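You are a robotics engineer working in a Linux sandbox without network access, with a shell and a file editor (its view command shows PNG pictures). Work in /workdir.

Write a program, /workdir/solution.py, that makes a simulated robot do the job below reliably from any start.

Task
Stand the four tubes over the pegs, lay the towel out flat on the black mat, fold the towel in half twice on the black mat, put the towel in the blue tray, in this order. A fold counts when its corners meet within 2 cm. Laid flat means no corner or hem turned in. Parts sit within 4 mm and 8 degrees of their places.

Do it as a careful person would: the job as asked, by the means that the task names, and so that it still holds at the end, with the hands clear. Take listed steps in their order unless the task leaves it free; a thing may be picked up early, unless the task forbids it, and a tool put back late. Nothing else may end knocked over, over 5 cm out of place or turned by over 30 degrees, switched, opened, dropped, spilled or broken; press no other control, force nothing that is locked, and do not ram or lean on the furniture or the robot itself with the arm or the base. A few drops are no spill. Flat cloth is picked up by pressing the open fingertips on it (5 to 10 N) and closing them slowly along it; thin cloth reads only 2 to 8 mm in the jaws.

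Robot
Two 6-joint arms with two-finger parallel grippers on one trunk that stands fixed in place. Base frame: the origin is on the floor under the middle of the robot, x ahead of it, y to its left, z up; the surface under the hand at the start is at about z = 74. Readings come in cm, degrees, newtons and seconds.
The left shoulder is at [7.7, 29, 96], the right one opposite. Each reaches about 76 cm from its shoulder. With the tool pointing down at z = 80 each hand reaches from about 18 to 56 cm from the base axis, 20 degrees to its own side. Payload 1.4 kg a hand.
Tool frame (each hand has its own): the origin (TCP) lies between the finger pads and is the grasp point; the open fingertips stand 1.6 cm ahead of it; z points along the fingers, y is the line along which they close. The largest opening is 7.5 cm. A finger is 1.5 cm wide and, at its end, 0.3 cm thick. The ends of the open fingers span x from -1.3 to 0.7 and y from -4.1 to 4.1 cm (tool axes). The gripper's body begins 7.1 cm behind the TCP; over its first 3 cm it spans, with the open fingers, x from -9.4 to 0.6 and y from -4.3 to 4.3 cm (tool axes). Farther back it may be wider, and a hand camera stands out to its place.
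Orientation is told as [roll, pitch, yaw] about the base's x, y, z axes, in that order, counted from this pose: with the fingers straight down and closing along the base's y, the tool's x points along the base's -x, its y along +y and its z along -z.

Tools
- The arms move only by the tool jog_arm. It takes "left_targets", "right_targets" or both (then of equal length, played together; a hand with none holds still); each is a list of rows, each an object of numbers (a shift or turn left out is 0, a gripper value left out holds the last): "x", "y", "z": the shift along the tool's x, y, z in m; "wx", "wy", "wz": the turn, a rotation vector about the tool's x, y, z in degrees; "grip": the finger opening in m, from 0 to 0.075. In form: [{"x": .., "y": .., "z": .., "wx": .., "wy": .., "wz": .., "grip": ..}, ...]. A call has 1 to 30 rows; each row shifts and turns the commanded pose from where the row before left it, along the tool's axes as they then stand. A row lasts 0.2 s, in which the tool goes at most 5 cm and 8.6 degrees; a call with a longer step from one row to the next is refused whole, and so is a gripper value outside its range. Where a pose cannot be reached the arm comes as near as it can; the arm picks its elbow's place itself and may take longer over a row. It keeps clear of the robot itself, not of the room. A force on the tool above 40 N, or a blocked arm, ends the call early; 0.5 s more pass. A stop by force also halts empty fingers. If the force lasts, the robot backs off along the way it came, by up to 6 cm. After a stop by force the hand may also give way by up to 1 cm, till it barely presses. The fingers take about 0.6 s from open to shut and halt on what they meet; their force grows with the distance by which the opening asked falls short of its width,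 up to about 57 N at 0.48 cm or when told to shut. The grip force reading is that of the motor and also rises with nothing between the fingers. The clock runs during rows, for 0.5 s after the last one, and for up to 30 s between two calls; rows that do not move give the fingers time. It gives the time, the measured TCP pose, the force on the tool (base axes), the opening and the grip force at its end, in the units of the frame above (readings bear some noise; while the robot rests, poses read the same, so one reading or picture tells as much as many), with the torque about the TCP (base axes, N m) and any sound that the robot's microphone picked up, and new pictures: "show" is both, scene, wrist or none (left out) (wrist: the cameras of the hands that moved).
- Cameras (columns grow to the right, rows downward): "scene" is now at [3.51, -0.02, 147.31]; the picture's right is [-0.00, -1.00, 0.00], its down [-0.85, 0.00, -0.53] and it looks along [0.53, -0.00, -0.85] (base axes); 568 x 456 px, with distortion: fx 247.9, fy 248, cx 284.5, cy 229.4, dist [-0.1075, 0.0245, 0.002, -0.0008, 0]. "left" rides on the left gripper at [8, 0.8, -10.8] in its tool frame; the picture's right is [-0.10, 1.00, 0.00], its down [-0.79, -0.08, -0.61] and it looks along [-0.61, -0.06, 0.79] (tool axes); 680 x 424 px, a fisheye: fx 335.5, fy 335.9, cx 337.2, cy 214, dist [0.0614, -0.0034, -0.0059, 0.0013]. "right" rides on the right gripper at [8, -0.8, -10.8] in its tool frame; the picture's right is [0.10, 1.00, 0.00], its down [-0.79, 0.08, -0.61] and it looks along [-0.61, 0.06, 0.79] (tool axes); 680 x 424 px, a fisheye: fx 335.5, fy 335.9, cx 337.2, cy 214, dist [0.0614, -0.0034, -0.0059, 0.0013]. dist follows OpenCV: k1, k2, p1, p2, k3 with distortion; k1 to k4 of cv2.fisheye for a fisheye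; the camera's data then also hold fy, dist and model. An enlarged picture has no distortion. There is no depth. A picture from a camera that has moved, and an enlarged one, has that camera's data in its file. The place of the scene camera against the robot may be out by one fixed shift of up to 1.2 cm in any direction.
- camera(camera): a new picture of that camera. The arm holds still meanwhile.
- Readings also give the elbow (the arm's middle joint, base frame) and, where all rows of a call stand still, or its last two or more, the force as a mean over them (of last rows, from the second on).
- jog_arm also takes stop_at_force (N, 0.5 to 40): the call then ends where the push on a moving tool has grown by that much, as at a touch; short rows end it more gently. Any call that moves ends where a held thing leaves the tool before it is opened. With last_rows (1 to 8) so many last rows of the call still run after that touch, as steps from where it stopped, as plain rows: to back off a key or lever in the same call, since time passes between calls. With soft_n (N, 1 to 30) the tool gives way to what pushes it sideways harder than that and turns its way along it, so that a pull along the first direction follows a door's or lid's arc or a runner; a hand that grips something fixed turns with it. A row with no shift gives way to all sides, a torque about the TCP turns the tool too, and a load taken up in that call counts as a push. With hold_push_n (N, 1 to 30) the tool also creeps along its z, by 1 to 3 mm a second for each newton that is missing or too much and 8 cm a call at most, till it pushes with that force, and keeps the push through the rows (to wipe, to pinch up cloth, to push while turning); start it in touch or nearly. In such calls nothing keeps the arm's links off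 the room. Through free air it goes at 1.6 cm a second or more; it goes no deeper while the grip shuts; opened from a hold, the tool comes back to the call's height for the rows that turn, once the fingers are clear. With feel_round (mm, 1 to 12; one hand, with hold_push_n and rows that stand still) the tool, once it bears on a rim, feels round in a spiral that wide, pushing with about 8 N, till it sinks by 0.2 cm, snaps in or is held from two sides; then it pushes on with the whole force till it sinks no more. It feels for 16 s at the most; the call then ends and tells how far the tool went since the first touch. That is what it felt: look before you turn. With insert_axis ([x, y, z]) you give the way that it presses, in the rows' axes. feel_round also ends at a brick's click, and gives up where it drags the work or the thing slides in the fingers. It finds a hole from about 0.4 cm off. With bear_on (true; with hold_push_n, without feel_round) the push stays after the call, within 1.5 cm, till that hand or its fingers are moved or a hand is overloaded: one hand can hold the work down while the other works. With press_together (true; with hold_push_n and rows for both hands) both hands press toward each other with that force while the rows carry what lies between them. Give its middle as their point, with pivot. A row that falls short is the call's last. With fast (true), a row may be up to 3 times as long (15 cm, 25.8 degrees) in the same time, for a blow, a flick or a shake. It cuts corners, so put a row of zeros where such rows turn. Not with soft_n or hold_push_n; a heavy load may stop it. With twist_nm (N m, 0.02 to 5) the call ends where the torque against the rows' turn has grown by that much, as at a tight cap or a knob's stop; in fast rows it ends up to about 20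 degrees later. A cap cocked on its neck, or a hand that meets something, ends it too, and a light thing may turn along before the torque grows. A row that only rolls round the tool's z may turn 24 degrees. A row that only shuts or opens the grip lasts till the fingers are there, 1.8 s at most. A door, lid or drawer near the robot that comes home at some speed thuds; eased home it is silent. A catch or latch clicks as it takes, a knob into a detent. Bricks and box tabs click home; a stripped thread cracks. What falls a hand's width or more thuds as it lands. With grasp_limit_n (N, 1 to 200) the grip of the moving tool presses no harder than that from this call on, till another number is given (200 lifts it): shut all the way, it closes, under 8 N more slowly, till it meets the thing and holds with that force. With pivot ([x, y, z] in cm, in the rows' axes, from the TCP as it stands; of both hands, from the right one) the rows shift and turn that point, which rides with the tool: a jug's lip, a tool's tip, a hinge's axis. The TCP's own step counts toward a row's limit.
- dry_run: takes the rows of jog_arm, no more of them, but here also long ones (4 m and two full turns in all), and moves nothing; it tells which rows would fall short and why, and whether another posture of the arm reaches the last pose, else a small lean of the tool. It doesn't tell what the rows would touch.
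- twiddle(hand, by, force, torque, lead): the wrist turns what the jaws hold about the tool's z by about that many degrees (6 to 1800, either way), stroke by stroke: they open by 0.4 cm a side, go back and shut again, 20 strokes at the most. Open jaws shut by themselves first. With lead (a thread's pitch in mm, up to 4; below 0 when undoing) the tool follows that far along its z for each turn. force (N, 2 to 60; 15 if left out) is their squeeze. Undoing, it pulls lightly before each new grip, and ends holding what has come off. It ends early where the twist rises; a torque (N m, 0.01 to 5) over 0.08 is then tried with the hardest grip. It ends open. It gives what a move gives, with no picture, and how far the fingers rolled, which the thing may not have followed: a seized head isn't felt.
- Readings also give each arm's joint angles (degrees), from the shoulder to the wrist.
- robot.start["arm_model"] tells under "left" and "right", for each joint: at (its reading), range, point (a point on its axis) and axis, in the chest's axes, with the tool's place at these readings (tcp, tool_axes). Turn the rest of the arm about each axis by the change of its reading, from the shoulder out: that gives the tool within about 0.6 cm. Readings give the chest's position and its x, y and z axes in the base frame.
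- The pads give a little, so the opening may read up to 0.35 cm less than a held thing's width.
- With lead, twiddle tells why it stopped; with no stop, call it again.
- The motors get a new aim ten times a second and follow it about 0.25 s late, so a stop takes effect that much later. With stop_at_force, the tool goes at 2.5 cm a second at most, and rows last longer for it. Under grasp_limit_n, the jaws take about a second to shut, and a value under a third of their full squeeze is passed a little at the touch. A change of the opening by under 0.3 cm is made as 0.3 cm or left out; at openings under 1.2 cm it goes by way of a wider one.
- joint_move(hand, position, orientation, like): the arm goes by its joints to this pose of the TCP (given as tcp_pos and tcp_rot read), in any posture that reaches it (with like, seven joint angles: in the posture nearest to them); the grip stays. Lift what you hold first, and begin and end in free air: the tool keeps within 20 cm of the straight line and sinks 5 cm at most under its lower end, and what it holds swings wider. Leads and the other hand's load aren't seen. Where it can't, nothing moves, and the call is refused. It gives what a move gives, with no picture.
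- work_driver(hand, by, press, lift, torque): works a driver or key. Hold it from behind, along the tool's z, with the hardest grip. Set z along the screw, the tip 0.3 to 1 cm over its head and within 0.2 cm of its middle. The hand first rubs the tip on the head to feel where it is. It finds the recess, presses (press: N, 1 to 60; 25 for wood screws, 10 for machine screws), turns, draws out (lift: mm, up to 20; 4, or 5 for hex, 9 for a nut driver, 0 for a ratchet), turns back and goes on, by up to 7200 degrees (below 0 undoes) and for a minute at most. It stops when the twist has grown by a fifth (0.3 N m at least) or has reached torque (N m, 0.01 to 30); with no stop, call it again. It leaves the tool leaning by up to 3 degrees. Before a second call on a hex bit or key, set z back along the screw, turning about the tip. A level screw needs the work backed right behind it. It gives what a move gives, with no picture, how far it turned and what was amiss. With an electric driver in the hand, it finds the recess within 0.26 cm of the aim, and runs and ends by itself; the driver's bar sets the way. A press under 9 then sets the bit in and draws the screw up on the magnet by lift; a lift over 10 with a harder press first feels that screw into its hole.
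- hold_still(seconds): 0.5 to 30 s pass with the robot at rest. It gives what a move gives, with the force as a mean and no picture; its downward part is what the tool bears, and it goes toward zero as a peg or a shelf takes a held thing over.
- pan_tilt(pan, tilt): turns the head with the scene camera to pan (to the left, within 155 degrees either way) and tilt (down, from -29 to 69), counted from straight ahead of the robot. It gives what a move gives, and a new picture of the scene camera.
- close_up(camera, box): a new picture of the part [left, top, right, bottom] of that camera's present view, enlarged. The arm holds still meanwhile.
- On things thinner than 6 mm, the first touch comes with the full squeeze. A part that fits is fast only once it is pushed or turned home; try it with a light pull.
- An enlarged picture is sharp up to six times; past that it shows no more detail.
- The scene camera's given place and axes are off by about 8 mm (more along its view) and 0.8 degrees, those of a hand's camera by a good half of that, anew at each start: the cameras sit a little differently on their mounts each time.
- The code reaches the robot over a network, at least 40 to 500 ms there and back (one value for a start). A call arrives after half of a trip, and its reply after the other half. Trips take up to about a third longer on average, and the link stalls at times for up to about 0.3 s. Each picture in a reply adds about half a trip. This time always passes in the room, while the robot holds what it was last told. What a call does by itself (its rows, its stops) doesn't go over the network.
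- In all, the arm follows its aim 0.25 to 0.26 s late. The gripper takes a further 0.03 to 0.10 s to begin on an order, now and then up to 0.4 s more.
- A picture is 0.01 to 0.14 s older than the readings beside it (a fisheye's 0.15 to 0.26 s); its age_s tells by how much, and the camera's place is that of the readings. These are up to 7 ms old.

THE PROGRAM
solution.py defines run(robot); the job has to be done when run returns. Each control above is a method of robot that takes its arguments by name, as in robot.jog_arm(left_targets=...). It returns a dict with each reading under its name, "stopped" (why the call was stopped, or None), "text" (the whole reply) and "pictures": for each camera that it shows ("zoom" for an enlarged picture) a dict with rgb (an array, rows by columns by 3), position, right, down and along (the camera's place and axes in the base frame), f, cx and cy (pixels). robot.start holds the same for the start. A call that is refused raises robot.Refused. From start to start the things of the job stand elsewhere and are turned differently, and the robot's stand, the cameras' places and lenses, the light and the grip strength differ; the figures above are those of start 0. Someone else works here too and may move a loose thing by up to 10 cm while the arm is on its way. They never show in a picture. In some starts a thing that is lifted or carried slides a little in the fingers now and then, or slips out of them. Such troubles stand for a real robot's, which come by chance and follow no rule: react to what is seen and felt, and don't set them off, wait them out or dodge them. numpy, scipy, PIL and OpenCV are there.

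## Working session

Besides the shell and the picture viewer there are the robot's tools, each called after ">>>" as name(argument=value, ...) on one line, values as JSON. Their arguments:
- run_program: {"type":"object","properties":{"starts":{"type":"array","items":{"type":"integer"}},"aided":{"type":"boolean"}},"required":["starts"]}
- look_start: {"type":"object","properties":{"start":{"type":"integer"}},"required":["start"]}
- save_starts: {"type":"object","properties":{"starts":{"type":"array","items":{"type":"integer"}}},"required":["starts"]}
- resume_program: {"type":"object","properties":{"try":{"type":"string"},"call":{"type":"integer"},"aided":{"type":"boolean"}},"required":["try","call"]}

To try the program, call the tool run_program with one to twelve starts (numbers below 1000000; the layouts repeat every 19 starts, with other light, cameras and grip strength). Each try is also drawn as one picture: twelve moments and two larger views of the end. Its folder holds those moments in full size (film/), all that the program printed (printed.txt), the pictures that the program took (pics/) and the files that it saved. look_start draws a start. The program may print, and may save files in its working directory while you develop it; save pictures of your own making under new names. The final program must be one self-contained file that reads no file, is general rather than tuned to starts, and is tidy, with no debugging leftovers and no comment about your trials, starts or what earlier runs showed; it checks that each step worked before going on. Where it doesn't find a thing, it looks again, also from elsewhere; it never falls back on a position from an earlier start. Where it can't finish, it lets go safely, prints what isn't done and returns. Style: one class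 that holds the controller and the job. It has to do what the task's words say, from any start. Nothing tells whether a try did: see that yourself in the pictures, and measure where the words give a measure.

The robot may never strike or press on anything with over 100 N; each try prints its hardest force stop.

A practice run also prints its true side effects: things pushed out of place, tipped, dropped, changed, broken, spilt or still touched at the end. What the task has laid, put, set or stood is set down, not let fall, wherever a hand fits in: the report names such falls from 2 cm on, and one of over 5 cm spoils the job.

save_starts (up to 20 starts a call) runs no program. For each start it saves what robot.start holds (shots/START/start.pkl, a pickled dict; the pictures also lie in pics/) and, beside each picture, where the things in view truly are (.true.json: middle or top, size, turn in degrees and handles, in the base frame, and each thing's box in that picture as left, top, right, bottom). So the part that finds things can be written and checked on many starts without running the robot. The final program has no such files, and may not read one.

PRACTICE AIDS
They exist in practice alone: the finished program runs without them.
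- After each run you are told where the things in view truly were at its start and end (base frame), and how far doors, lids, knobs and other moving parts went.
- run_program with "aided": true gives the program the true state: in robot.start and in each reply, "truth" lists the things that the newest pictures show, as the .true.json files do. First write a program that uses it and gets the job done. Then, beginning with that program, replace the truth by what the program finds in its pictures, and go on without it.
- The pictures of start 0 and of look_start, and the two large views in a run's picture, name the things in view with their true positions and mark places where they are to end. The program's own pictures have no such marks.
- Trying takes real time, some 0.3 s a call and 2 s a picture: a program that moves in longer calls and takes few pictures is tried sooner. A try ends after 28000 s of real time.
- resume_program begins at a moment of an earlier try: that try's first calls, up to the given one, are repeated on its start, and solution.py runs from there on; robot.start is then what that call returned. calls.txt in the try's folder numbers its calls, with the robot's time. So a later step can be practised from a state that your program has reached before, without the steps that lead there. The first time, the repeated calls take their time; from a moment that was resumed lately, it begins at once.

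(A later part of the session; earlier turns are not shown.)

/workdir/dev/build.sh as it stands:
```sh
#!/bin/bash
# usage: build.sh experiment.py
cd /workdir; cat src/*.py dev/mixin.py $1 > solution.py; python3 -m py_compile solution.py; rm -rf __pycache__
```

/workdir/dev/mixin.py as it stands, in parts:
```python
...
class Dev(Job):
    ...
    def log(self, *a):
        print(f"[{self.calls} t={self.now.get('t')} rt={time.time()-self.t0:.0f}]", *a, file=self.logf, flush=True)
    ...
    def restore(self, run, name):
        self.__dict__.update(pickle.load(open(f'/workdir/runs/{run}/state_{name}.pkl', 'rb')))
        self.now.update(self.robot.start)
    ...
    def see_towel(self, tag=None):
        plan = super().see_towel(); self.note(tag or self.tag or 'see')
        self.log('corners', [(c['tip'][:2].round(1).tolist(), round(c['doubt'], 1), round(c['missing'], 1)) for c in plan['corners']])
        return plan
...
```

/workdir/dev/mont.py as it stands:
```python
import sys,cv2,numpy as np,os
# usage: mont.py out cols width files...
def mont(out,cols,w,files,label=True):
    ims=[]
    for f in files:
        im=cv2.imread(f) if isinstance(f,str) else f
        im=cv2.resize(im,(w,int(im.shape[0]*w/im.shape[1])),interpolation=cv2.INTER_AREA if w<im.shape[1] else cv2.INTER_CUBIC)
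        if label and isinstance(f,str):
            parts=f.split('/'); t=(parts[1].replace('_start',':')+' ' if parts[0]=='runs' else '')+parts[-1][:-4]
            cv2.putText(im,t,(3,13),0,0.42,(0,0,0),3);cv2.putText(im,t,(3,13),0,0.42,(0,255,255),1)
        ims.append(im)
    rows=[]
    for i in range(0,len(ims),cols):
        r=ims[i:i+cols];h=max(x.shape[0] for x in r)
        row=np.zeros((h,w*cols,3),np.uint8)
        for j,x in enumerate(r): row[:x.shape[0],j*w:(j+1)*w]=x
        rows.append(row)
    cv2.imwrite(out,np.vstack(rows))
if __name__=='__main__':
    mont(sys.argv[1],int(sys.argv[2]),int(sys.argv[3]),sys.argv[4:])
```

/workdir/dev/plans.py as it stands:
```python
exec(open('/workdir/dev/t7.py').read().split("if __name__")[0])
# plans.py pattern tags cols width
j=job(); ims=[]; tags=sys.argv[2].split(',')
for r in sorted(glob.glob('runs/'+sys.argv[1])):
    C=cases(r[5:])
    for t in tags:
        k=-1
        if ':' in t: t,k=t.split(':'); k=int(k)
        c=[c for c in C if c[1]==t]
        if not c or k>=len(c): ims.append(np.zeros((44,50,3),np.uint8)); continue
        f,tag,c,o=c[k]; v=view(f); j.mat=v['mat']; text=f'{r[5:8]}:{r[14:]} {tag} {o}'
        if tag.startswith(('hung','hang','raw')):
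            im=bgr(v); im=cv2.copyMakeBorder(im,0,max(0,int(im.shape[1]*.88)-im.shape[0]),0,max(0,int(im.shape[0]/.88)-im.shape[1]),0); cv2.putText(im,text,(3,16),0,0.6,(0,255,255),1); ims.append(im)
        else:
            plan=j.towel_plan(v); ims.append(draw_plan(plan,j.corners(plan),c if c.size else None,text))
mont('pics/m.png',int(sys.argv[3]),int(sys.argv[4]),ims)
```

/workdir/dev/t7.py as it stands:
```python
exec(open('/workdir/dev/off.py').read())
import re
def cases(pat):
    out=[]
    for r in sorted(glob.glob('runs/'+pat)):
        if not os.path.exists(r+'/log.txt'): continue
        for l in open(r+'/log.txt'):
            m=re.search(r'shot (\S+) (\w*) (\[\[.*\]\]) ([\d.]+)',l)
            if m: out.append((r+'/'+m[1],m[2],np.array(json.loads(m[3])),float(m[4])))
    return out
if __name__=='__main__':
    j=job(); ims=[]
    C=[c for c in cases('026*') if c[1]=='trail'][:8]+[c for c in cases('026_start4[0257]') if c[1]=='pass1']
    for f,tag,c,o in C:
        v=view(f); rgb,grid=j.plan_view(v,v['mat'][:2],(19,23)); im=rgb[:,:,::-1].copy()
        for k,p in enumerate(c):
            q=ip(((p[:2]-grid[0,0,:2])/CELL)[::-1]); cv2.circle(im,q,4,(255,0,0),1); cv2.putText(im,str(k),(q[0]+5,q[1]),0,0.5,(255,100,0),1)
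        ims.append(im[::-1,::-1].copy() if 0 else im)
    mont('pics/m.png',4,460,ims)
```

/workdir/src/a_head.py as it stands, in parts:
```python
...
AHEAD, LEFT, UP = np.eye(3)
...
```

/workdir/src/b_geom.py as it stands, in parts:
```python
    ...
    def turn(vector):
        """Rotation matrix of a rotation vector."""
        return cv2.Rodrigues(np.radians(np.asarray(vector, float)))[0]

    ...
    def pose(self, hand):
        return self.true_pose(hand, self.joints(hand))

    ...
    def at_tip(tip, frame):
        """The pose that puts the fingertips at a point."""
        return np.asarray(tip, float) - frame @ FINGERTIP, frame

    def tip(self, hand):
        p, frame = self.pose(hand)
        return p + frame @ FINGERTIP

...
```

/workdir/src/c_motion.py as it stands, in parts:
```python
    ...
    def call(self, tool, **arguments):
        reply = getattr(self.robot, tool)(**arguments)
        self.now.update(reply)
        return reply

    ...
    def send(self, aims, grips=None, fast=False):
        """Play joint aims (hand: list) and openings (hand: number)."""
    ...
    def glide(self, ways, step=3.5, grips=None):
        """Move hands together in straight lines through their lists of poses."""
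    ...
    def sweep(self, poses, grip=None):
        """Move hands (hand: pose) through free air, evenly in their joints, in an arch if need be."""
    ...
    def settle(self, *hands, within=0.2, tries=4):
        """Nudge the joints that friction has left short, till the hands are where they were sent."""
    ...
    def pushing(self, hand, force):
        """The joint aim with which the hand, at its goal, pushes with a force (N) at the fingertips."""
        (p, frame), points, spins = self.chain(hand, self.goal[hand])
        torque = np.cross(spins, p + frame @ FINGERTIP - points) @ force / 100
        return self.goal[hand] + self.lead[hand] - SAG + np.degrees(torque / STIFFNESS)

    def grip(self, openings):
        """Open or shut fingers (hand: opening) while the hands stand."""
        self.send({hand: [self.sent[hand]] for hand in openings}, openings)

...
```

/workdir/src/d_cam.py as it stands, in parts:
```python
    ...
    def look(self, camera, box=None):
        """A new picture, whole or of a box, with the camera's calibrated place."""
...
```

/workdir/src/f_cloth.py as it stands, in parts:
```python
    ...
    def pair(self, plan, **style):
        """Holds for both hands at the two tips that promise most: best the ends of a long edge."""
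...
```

```bash
cd /workdir; cat > dev/story.py <<'EOF'
import sys,glob,re
for r in sorted(glob.glob('/workdir/runs/'+sys.argv[1])):
    out=[]
    for l in open(r+'/log.txt'):
        if m:=re.search(r'shot \S+ (\w+) \[\[.*\]\] ([\d.]+)',l):
            if m[1]!='hung': out.append(f"| {m[1]}={m[2]}")
        elif m:=re.search(r'STYLE \((.*?)\) (.*)',l): out.append('S'+m[1].replace(', ','/')+('e' if 'True' in m[2] else ''))
        elif m:=re.search(r'PINCH.* w ([\d.]+)',l): out.append(m[1])
        elif m:=re.search(r'MARK hung ([\d.]+)',l): out.append(f"w{float(m[1]):.0f}")
        elif m:=re.search(r'BLOCKED (.*)',l): out.append('SLIP' if 'left the tool' in m[1] else 'BLOCK:'+m[1][:60])
        elif 'CRASH' in l: out.append('CRASH')
    print(r[-11:],' '.join(out))
EOF
python3 dev/story.py '036*'; python3 dev/plans.py '036_start6[2-6]' trail:0,lay:0,lay:1,lay:2,lay:3,lay:4,lay:5,lay:6 8 245
```

```text
036_start62 | trail=0.37 S1.3/1.3/4.0/0 0.19 w29 | lay=0.34 S1.3/1.3/4.0/0e 0.19 0.24 w18 | lay=0.36 S1.2/1.8/2.4/0e 0.16 0.03 | lay=0.35 S1.2/1.2/3.5/1e 0.22 0.24 BLOCK:stopped in row 12 (left hand): the force on the tool passed  CRASH
036_start63 | trail=0.27 S1.3/1.3/4.0/0 0.16 w22 | lay=0.62 S1.3/1.3/4.0/0e 0.0 0.16 | lay=0.62 S1.2/1.2/3.5/1e 0.16 0.24 w30 | lay=0.94 S1.0/0.8/3.0/0e 0.16 0.0 | lay=0.96 S1.2/1.3/3.5/0e 0.16 0.16 w31 | lay=1.0 S1.2/1.8/2.4/0e SLIP | lay=1.0 S1.2/1.2/3.5/1e 0.16 0.18 w30 | lay=1.0 S1.0/0.8/3.0/0e 0.13 0.16 w31 | lay=1.0 S1.2/1.3/3.5/0e 0.16 0.2 w31 | lay=1.0
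036_start64 | trail=0.29 S1.3/1.3/4.0/0 0.18 w28 | lay=0.42 S1.3/1.3/4.0/0e 0.21 0.18 w31 | lay=0.99 S1.0/0.8/3.0/0e 0.13 0.0 | lay=0.98 S1.2/1.3/3.5/0e 0.18 0.18 w31 | lay=0.98 S1.2/1.8/2.4/0e SLIP | lay=0.98 S1.2/1.2/3.5/1e 0.13 0.16 w33 | lay=0.98 S1.0/0.8/3.0/0e 0.0 0.16 | lay=0.98 S1.2/1.3/3.5/0e 0.0 0.16 | lay=0.97 S1.2/1.8/2.4/0e SLIP | lay=0.94
036_start65 | trail=0.36 S1.3/1.3/4.0/0 0.21 w31 | lay=0.59 S1.3/1.3/4.0/0e 0.2 0.18 w31 | lay=1.0 S1.2/1.3/3.5/0e 0.0 0.17 | lay=0.99 S1.2/1.8/2.4/0e 0.0 0.12 | lay=0.99 S1.2/1.2/3.5/1e 0.17 0.18 w30 | lay=0.99 S1.0/0.8/3.0/0e 0.0 0.16 | lay=0.99 S1.2/1.3/3.5/0e 0.2 0.16 w32 | lay=0.99 S1.2/1.8/2.4/0e SLIP | trail=0.49 S1.3/1.3/4.0/0 0.17 w41 | lay=0.57
036_start66 | trail=0.3 S1.3/1.3/4.0/0 0.21 SLIP | trail=0.27 S1.3/1.3/4.0/0 0.21 w31 | lay=0.44 S1.2/1.8/2.4/0e SLIP | lay=0.44 S1.2/1.2/3.5/1e SLIP | lay=0.44 S1.0/0.8/3.0/0e 0.0 0.24 | lay=0.44 S1.2/1.3/3.5/0e 0.0 0.27 | lay=0.43 S1.2/1.8/2.4/0e SLIP | lay=0.43 S1.2/1.2/3.5/1e 0.12 0.18 w39 | lay=0.48 S1.0/0.8/3.0/0e 0.12 0.21 w30 | lay=0.99
036_start67 | trail=0.33 S1.3/1.3/4.0/0 0.19 w27 | lay=0.51 S1.3/1.3/4.0/0e 0.0 0.22 | lay=0.51 S1.2/1.2/3.5/1e 0.24 0.19 w22 BLOCK:a pose was out of reach [0.22, 0.19] | lay=0.29 S1.0/0.8/3.0/0e 0.0 0.0 | lay=0.3 S1.2/1.3/3.5/0e 0.0 0.24 | lay=0.31 S1.2/1.8/2.4/0e 0.0 0.22 | lay=0.33 S1.2/1.2/3.5/1e 0.17 0.19 w25 | lay=0.45 S1.0/0.8/3.0/0e 0.0 0.0 | lay=0.45 S1.2/1.3/3.5/0e 0.0 0.22 | lay=0.45
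036_start68 | trail=0.31 S1.3/1.3/4.0/0 0.22 w29 | lay=0.35 S1.3/1.3/4.0/0e 0.36 0.0 | lay=0.36 S1.0/0.8/3.0/0e 0.07 0.16 w41 | lay=0.55 S1.2/1.3/3.5/0e 0.22 0.28 w31 | lay=0.95 S1.2/1.8/2.4/0e SLIP | trail=0.42 S1.3/1.3/4.0/0 0.25 w36 | lay=0.56 S1.2/1.2/3.5/1e 0.22 0.18 w35 | lay=0.56 S1.0/0.8/3.0/0e 0.0 0.18 | lay=0.56 S1.2/1.3/3.5/0 0.17 0.19 w35 | lay=0.52
036_start69 | trail=0.24 S1.3/1.3/4.0/0 0.2 w25 | lay=0.47 S1.3/1.3/4.0/0e 0.11 0.15 w25 | lay=1.0 S1.2/1.3/3.5/0e 0.2 0.13 w30 | lay=1.0 S1.2/1.8/2.4/0e SLIP | lay=1.0 S1.2/1.2/3.5/1e 0.13 0.15 w32 | lay=1.0 S1.0/0.8/3.0/0e 0.0 0.0 | lay=1.0 S1.2/1.3/3.5/0e 0.07 0.18 w32 | lay=1.0 S1.2/1.8/2.4/0e SLIP | lay=1.0 S1.2/1.2/3.5/1e 0.2 0.2 w31 | lay=0.99
036_start70 | trail=0.27 S1.3/1.3/4.0/0 0.16 w27 | lay=0.46 S1.3/1.3/4.0/0e 0.0 0.16 | lay=0.47 S1.2/1.8/2.4/0e SLIP | lay=0.47 S1.2/1.2/3.5/1e 0.16 0.2 w30 | lay=0.69 S1.0/0.8/3.0/0e 0.0 0.0 | lay=0.69 S1.2/1.3/3.5/0e 0.2 0.16 w31 | lay=0.89 S1.2/1.8/2.4/0e SLIP | trail=0.39 S1.3/1.3/4.0/0 0.2 w37 | lay=0.53 S1.2/1.2/3.5/1 0.2 0.12 w39 | lay=0.54
```

View /workdir/pics/m.png

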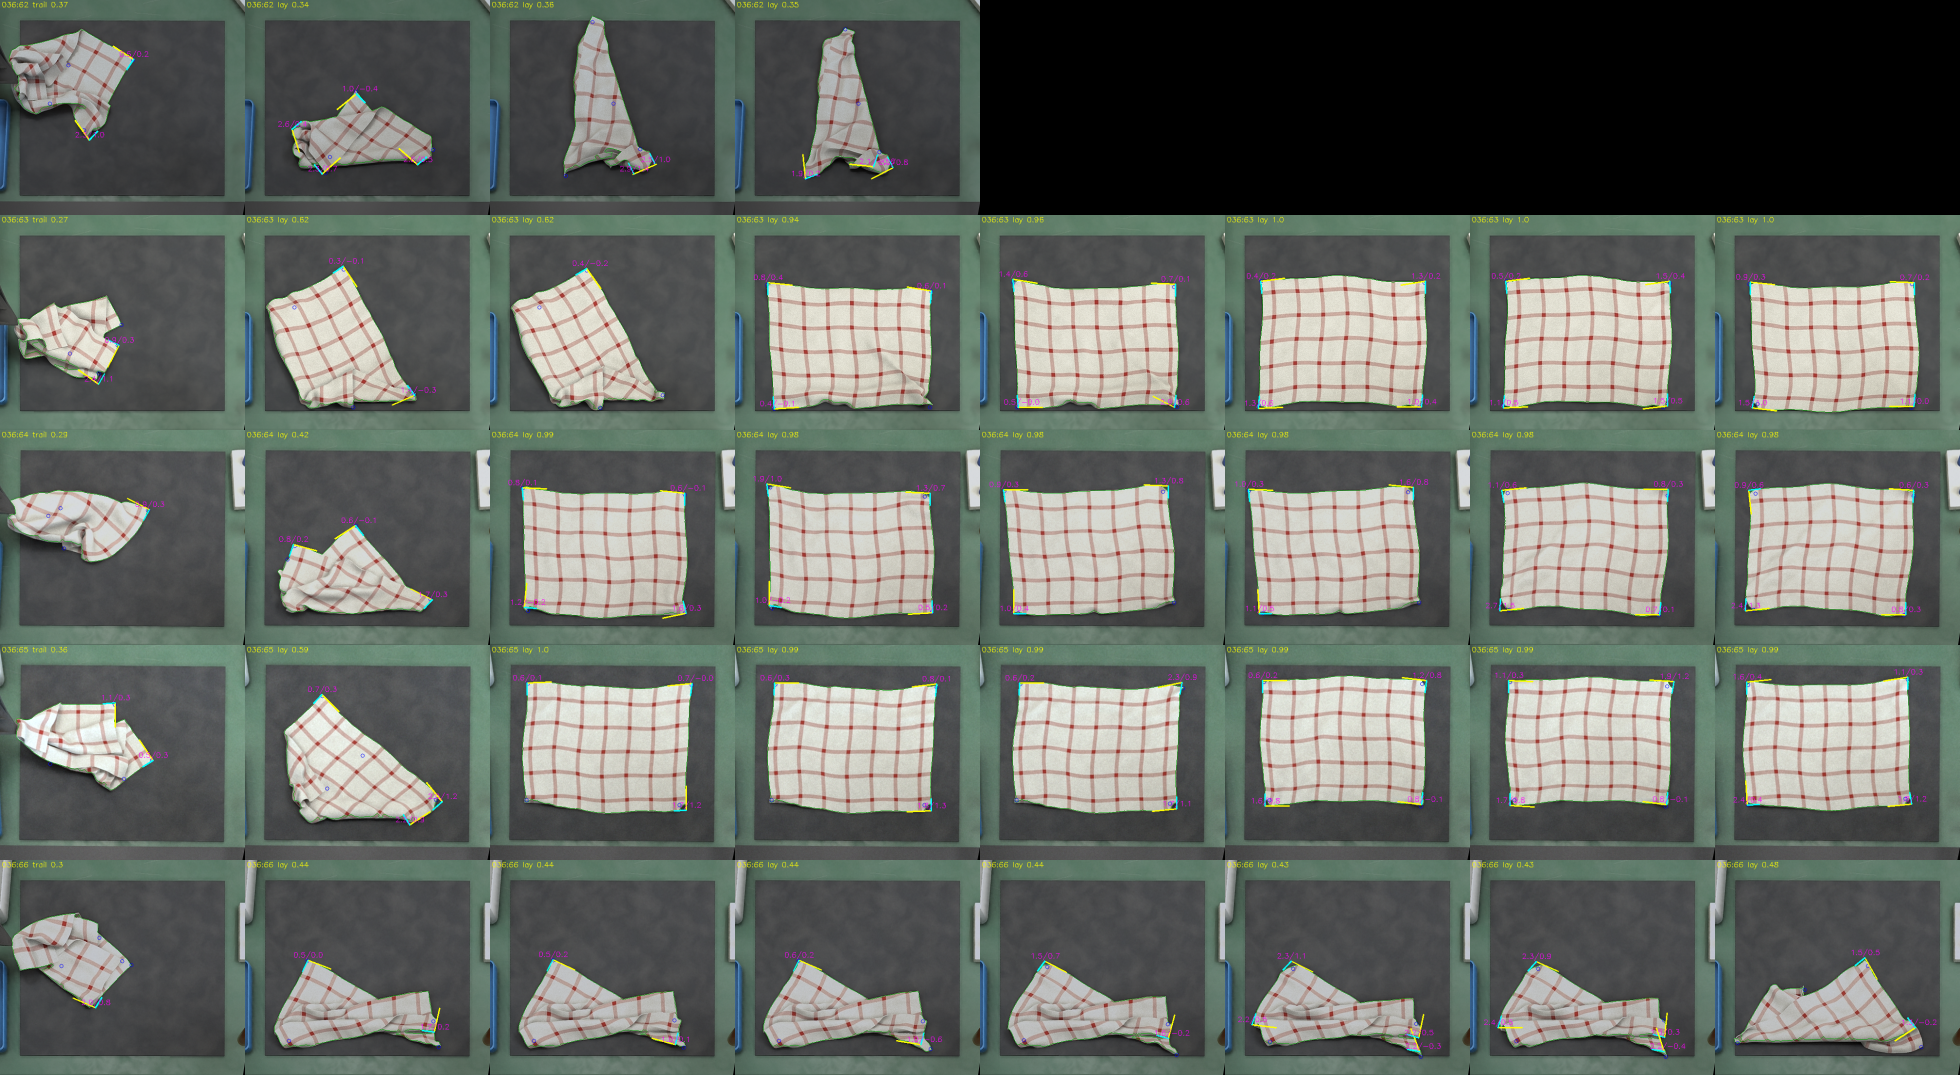

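```bash
cd /workdir; grep -E "SAVED lay2|SAVED lay1" runs/036_start65/log.txt; grep -h -E "PINCH" runs/036_start6[3459]/log.txt | sed -E 's/t=[0-9.]+ rt=[0-9]+//; s/err \[[^]]*\] //; s/ +/ /g; s/x \[[^]]*\] F \[[^]]*\] //; s/PINCH \w+ room//' | cut -c1-120 | grep -E "\-0\.[1-9]. -0\.[7-9].*w 0.0 " | head -12; grep -B3 -A1 "force on the tool" runs/036_start62/log.txt | cut -c1-330 | head -6
cat > dev/e22.py <<'EOF'
def pinch_t(j,holds,tilt=0,force=6,slow=False,pics=False):
    F={}
    for h,H in holds.items():
        u=H['frame'][:,1]*np.sign(H['frame'][:,1]@(j.mid-H['tip'])); F[h]=j.turn(tilt*np.cross(UP,u))@H['frame']
    above=lambda dz:{h:j.at_tip(H['tip']+dz*UP,F[h]) for h,H in holds.items()}
    def pic():
        if pics:
            for h in holds: j.look(h,[240,110,440,235])
    j.sweep(above(5),grip=holds['left']['opening']); j.glide({h:[p] for h,p in above(1.2).items()},step=2.5); j.settle(*holds,within=0.25,tries=3)
    j.glide({h:[p] for h,p in above(0).items()},step=0.7); j.send({h:[j.pushing(h,-force*UP)]*2 for h in holds}); pic()
    T={h:(j.tip(h)-holds[h]['tip'],j.pose(h)[1][2,1]*57.3*np.sign(F[h][:,1]@(j.mid-holds[h]['tip']))) for h in holds}
    if slow: j.call('jog_arm',grasp_limit_n=7.5,**{h+'_targets':[{'grip':0}] for h in holds}); j.call('jog_arm',grasp_limit_n=200,**{h+'_targets':[{'grip':0}] for h in holds})
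    else: j.grip(dict.fromkeys(holds,0))
    pic(); S={h:j.tip(h)-holds[h]['tip'] for h in holds}
    try: j.glide({h:[j.at_tip(j.tip(h)+2*UP,F[h])] for h in holds},step=1.5)
    except Blocked: pass
    for h in holds: j.log('RES',h,tilt,force,slow,'press',T[h][0],round(T[h][1],1),'shut',S[h],'w',j.now[h+'_width'])
def main(j):
    j.restore('036_start65','lay2'); j.mid=np.array([41,0,74.3])
    plan=j.see_towel('a'); holds=j.pair(plan,style=(1.2,1.3,3.5,0))
    V=[dict(pics=True),dict(tilt=4,pics=True),dict(tilt=-4,pics=True),dict(force=10),dict(slow=True)][j.run_no-37]
    pinch_t(j,holds,**V)
EOF
bash dev/build.sh dev/e22.py
```

```text
[91 t=128.6 rt=203] SAVED lay1
[111 t=161.7 rt=266] SAVED lay2
[189 ]  8.8 at [52.12 21.12 74.3 ] left tip [51.04 20.88 75.95] z [ 0. -0.18 -0.98] w 0.0 g 42.4
[200 ]  8.8 at [51.71 20.57 74.3 ] left tip [50.77 20.18 76.11] z [ 0.01 -0.18 -0.98] w 0.0 g 46.0
[118 ]  6.3 at [52.23 14.53 74.3 ] left tip [51.45 14.59 76.23] z [-0.01 -0.16 -0.99] w 0.0 g 40.5
[131 ]  7.0 at [51.15 14.08 74.3 ] left tip [50.86 13.86 76.19] z [-0.02 -0.17 -0.99] w 0.0 g 40.9
[162 ]  5.3 at [53.1 14.57 74.3 ] left tip [52.13 14.6 76.06] z [-0.01 -0.16 -0.99] w 0.0 g 41.0
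[179 ]  6.2 at [52.48 11.24 74.3 ] left tip [51.17 11.24 76.22] z [ 0.03 -0.16 -0.99] w 0.0 g 39.3
[126 t=191.8 rt=331] STYLE (1.2, 1.2, 3.5, 1) [np.int64(-45), np.int64(-45)] [True, True]
[134 t=204.1 rt=357] PINCH True room 8.2 at [50.83  3.99 74.3 ] left tip [49.94  4.04 75.4 ] err [-0.31  0.19 -0.74] z [ 0.01 -0.16 -0.99] x [-0.13  0.98 -0.16] F [13.5 -6.8 -3.5] w 0.22 g 55.3
[134 t=204.1 rt=357] PINCH True room 2.0 at [25.23 -7.51 74.3 ] right tip [26.15 -7.03 76.27] err [ 0.08 -0.09  0.01] z [ 0.01 -0.   -1.  ] x [-0.46  0.89 -0.01] F [-0.8  0.1 -5.1] w 0.24 g 54.9
[135 t=207.4 rt=373] ODD jog_arm {'stopped': 'stopped in row 12 (left hand): the force on the tool passed its limit at 40 N (the readings are from after the stop); the commanded pose is now the measured one', 'stopped in row 12 (left hand)': 'the force on the tool passed its limit at 40 N (the readings are from after the stop); 
[137 t=209.3 rt=380] BLOCKED stopped in row 12 (left hand): the force on the tool passed its limit at 40 N (the readings are from after the stop); the commanded pose is now the measured one [0.22, 0.24]
[139 t=211.5 rt=384] ODD jog_arm {'left hand out of reach, approached as far as the arm can': 'row 2 (row 2: joint 3 at its end (1 is at the shoulder); short by 1.8 cm and 1.0 degrees)'}
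```

>>> resume_program(try="036_start65", call=111)

```text
start 65: the program ran to its end; ended at 174 s after 12 calls; force stops 0; side effects: gc cloth is still touched; picture: runs/037_start65/film.png
truly, at the start (base frame, cm): peg drainer middle [56.8, -33.1, 76.5], turned -3.0 degrees; rinsed tube middle [21.6, -37.2, 77.3], turned 68.0 degrees; rinsed tube middle [35.2, -32.7, 77.3], turned -135.0 degrees; rinsed tube middle [22.6, -29.1, 77.3], turned -106.0 degrees; rinsed tube middle [28.1, -28.7, 77.3], turned -147.0 degrees; towel middle [57.5, 33.2, 75.9], its own corners [[52.4, 38.0, 77.2], [53.5, 23.8, 74.5], [66.7, 25.6, 74.5], [63.7, 42.4, 74.8]], 30% lying open; black mat top [38.0, -1.5, 74.3], turned -90.0 degrees; tray top [28.6, 34.4, 74.4], turned -86.0 degrees; blue tray middle [28.6, 34.4, 75.1], turned -86.0 degrees
truly, at the end (base frame, cm): peg drainer middle [56.8, -33.1, 76.5], turned -3.0 degrees; rinsed tube middle [21.6, -37.2, 77.3], turned 68.0 degrees; rinsed tube middle [35.2, -32.7, 77.3], turned -135.0 degrees; rinsed tube middle [22.6, -29.1, 77.3], turned -106.0 degrees; rinsed tube middle [28.1, -28.7, 77.3], turned -147.0 degrees; towel middle [38.8, -0.3, 74.5], its own corners [[50.1, -17.5, 76.7], [51.9, 15.5, 74.4], [28.0, 16.1, 75.5], [27.3, -15.4, 75.3]], 97% lying open; black mat top [38.0, -1.5, 74.3], turned -90.0 degrees; tray top [28.6, 34.4, 74.4], turned -86.0 degrees; low tub middle [57.9, 33.1, 76.0], turned -81.0 degrees; blue tray middle [28.6, 34.4, 75.1], turned -86.0 degrees
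```

>>> resume_program(try="036_start65", call=111)

```text
start 65: the program ran to its end; ended at 174 s after 13 calls; force stops 0; side effects: none; picture: runs/038_start65/film.png
truly, at the start (base frame, cm): peg drainer middle [56.8, -33.1, 76.5], turned -3.0 degrees; rinsed tube middle [21.6, -37.2, 77.3], turned 68.0 degrees; rinsed tube middle [35.2, -32.7, 77.3], turned -135.0 degrees; rinsed tube middle [22.6, -29.1, 77.3], turned -106.0 degrees; rinsed tube middle [28.1, -28.7, 77.3], turned -147.0 degrees; towel middle [57.5, 33.2, 75.9], its own corners [[52.4, 38.0, 77.2], [53.5, 23.8, 74.5], [66.7, 25.6, 74.5], [63.7, 42.4, 74.8]], 30% lying open; black mat top [38.0, -1.5, 74.3], turned -90.0 degrees; tray top [28.6, 34.4, 74.4], turned -86.0 degrees; blue tray middle [28.6, 34.4, 75.1], turned -86.0 degrees
truly, at the end (base frame, cm): peg drainer middle [56.8, -33.1, 76.5], turned -3.0 degrees; rinsed tube middle [21.6, -37.2, 77.3], turned 68.0 degrees; rinsed tube middle [35.2, -32.7, 77.3], turned -135.0 degrees; rinsed tube middle [22.6, -29.1, 77.3], turned -106.0 degrees; rinsed tube middle [28.1, -28.7, 77.3], turned -147.0 degrees; towel middle [38.9, -0.2, 74.4], its own corners [[52.1, -17.7, 74.7], [52.0, 16.0, 74.4], [28.0, 16.1, 75.5], [27.3, -15.4, 75.3]], 100% lying open; black mat top [38.0, -1.5, 74.3], turned -90.0 degrees; tray top [28.6, 34.4, 74.4], turned -86.0 degrees; low tub middle [57.9, 33.1, 76.0], turned -81.0 degrees; blue tray middle [28.6, 34.4, 75.1], turned -86.0 degrees
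```

>>> resume_program(try="036_start65", call=111)

```text
start 65: the program ran to its end; ended at 174 s after 13 calls; force stops 0; side effects: gc cloth is still touched; picture: runs/039_start65/film.png
truly, at the start (base frame, cm): peg drainer middle [56.8, -33.1, 76.5], turned -3.0 degrees; rinsed tube middle [21.6, -37.2, 77.3], turned 68.0 degrees; rinsed tube middle [35.2, -32.7, 77.3], turned -135.0 degrees; rinsed tube middle [22.6, -29.1, 77.3], turned -106.0 degrees; rinsed tube middle [28.1, -28.7, 77.3], turned -147.0 degrees; towel middle [57.5, 33.2, 75.9], its own corners [[52.4, 38.0, 77.2], [53.5, 23.8, 74.5], [66.7, 25.6, 74.5], [63.7, 42.4, 74.8]], 30% lying open; black mat top [38.0, -1.5, 74.3], turned -90.0 degrees; tray top [28.6, 34.4, 74.4], turned -86.0 degrees; blue tray middle [28.6, 34.4, 75.1], turned -86.0 degrees
truly, at the end (base frame, cm): peg drainer middle [56.8, -33.1, 76.5], turned -3.0 degrees; rinsed tube middle [21.6, -37.2, 77.3], turned 68.0 degrees; rinsed tube middle [35.2, -32.7, 77.3], turned -135.0 degrees; rinsed tube middle [22.6, -29.1, 77.3], turned -106.0 degrees; rinsed tube middle [28.1, -28.7, 77.3], turned -147.0 degrees; towel middle [39.1, -0.3, 74.5], its own corners [[51.3, -18.1, 76.1], [51.5, 14.9, 75.1], [28.2, 16.4, 75.5], [27.7, -15.5, 75.3]], 99% lying open; black mat top [38.0, -1.5, 74.3], turned -90.0 degrees; tray top [28.6, 34.4, 74.4], turned -86.0 degrees; low tub middle [57.9, 33.1, 76.0], turned -81.0 degrees; blue tray middle [28.6, 34.4, 75.1], turned -86.0 degrees
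```

>>> resume_program(try="036_start65", call=111)

```text
start 65: the program ran to its end; ended at 173 s after 8 calls; force stops 0; side effects: gc cloth is still touched; picture: runs/040_start65/film.png
truly, at the start (base frame, cm): peg drainer middle [56.8, -33.1, 76.5], turned -3.0 degrees; rinsed tube middle [21.6, -37.2, 77.3], turned 68.0 degrees; rinsed tube middle [35.2, -32.7, 77.3], turned -135.0 degrees; rinsed tube middle [22.6, -29.1, 77.3], turned -106.0 degrees; rinsed tube middle [28.1, -28.7, 77.3], turned -147.0 degrees; towel middle [57.5, 33.2, 75.9], its own corners [[52.4, 38.0, 77.2], [53.5, 23.8, 74.5], [66.7, 25.6, 74.5], [63.7, 42.4, 74.8]], 30% lying open; black mat top [38.0, -1.5, 74.3], turned -90.0 degrees; tray top [28.6, 34.4, 74.4], turned -86.0 degrees; blue tray middle [28.6, 34.4, 75.1], turned -86.0 degrees
truly, at the end (base frame, cm): peg drainer middle [56.8, -33.1, 76.5], turned -3.0 degrees; rinsed tube middle [21.6, -37.2, 77.3], turned 68.0 degrees; rinsed tube middle [35.2, -32.7, 77.3], turned -135.0 degrees; rinsed tube middle [22.6, -29.1, 77.3], turned -106.0 degrees; rinsed tube middle [28.1, -28.7, 77.3], turned -147.0 degrees; towel middle [39.6, 0.2, 74.6], its own corners [[50.1, -17.2, 76.7], [51.0, 15.9, 75.9], [29.9, 17.4, 75.5], [27.4, -14.5, 75.3]], 94% lying open; black mat top [38.0, -1.5, 74.3], turned -90.0 degrees; tray top [28.6, 34.4, 74.4], turned -86.0 degrees; low tub middle [57.9, 33.1, 76.0], turned -81.0 degrees; blue tray middle [28.6, 34.4, 75.1], turned -86.0 degrees
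```

>>> resume_program(try="036_start65", call=111)

```text
start 65: the program ran to its end; ended at 175 s after 9 calls; force stops 0; side effects: gc cloth is still touched; picture: runs/041_start65/film.png
truly, at the start (base frame, cm): peg drainer middle [56.8, -33.1, 76.5], turned -3.0 degrees; rinsed tube middle [21.6, -37.2, 77.3], turned 68.0 degrees; rinsed tube middle [35.2, -32.7, 77.3], turned -135.0 degrees; rinsed tube middle [22.6, -29.1, 77.3], turned -106.0 degrees; rinsed tube middle [28.1, -28.7, 77.3], turned -147.0 degrees; towel middle [57.5, 33.2, 75.9], its own corners [[52.4, 38.0, 77.2], [53.5, 23.8, 74.5], [66.7, 25.6, 74.5], [63.7, 42.4, 74.8]], 30% lying open; black mat top [38.0, -1.5, 74.3], turned -90.0 degrees; tray top [28.6, 34.4, 74.4], turned -86.0 degrees; blue tray middle [28.6, 34.4, 75.1], turned -86.0 degrees
truly, at the end (base frame, cm): peg drainer middle [56.8, -33.1, 76.5], turned -3.0 degrees; rinsed tube middle [21.6, -37.2, 77.3], turned 68.0 degrees; rinsed tube middle [35.2, -32.7, 77.3], turned -135.0 degrees; rinsed tube middle [22.6, -29.1, 77.3], turned -106.0 degrees; rinsed tube middle [28.1, -28.7, 77.3], turned -147.0 degrees; towel middle [39.8, 0.4, 74.6], its own corners [[50.8, -17.8, 74.9], [50.9, 15.9, 75.8], [30.3, 17.6, 75.5], [27.5, -14.2, 75.3]], 93% lying open; black mat top [38.0, -1.5, 74.3], turned -90.0 degrees; tray top [28.6, 34.4, 74.4], turned -86.0 degrees; low tub middle [57.9, 33.1, 76.0], turned -81.0 degrees; blue tray middle [28.6, 34.4, 75.1], turned -86.0 degrees
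```

```bash
cd /workdir; grep -h RES runs/03[789]*/log.txt runs/04[01]*/log.txt | cut -d']' -f2-; python3 dev/mont.py pics/m.png 4 460 runs/03[789]*/v/*{left,right}_z.png
```

```text
 RES left 0 6 False press [ 0.25 -0.16  0.28] -0.8 shut [-0.64 -0.12  0.2 ] w 0.0
 RES right 0 6 False press [-0.04  0.   -0.11] -0.2 shut [-0.86 -0.12 -0.11] w 0.17
 RES left 4 6 False press [ 0.15 -0.1   0.37] -4.6 shut [-1.29 -0.02  0.2 ] w 0.0
 RES right 4 6 False press [0.05 0.21 0.05] -4.3 shut [-1.58  0.09 -0.09] w 0.0
 RES left -4 6 False press [ 0.21 -0.02  0.25] 3.3 shut [-0.13  0.05  0.23] w 0.0
 RES right -4 6 False press [-0.01 -0.06 -0.12] 3.7 shut [ 0.12 -0.29  0.21] w 0.16
 RES left 0 10 False press [ 0.16 -0.22  0.2 ] -0.5 shut [-0.47 -0.25  0.2 ] w 0.16
 RES right 0 10 False press [ 0.03  0.07 -0.16] -0.2 shut [-0.97  0.01 -0.18] w 0.16
 RES left 0 6 True press [ 0.25 -0.16  0.28] -0.8 shut [-0.29 -0.29  0.28] w 0.16
 RES right 0 6 True press [-0.04  0.   -0.11] -0.2 shut [-0.24 -0.17 -0.16] w 0.14
```

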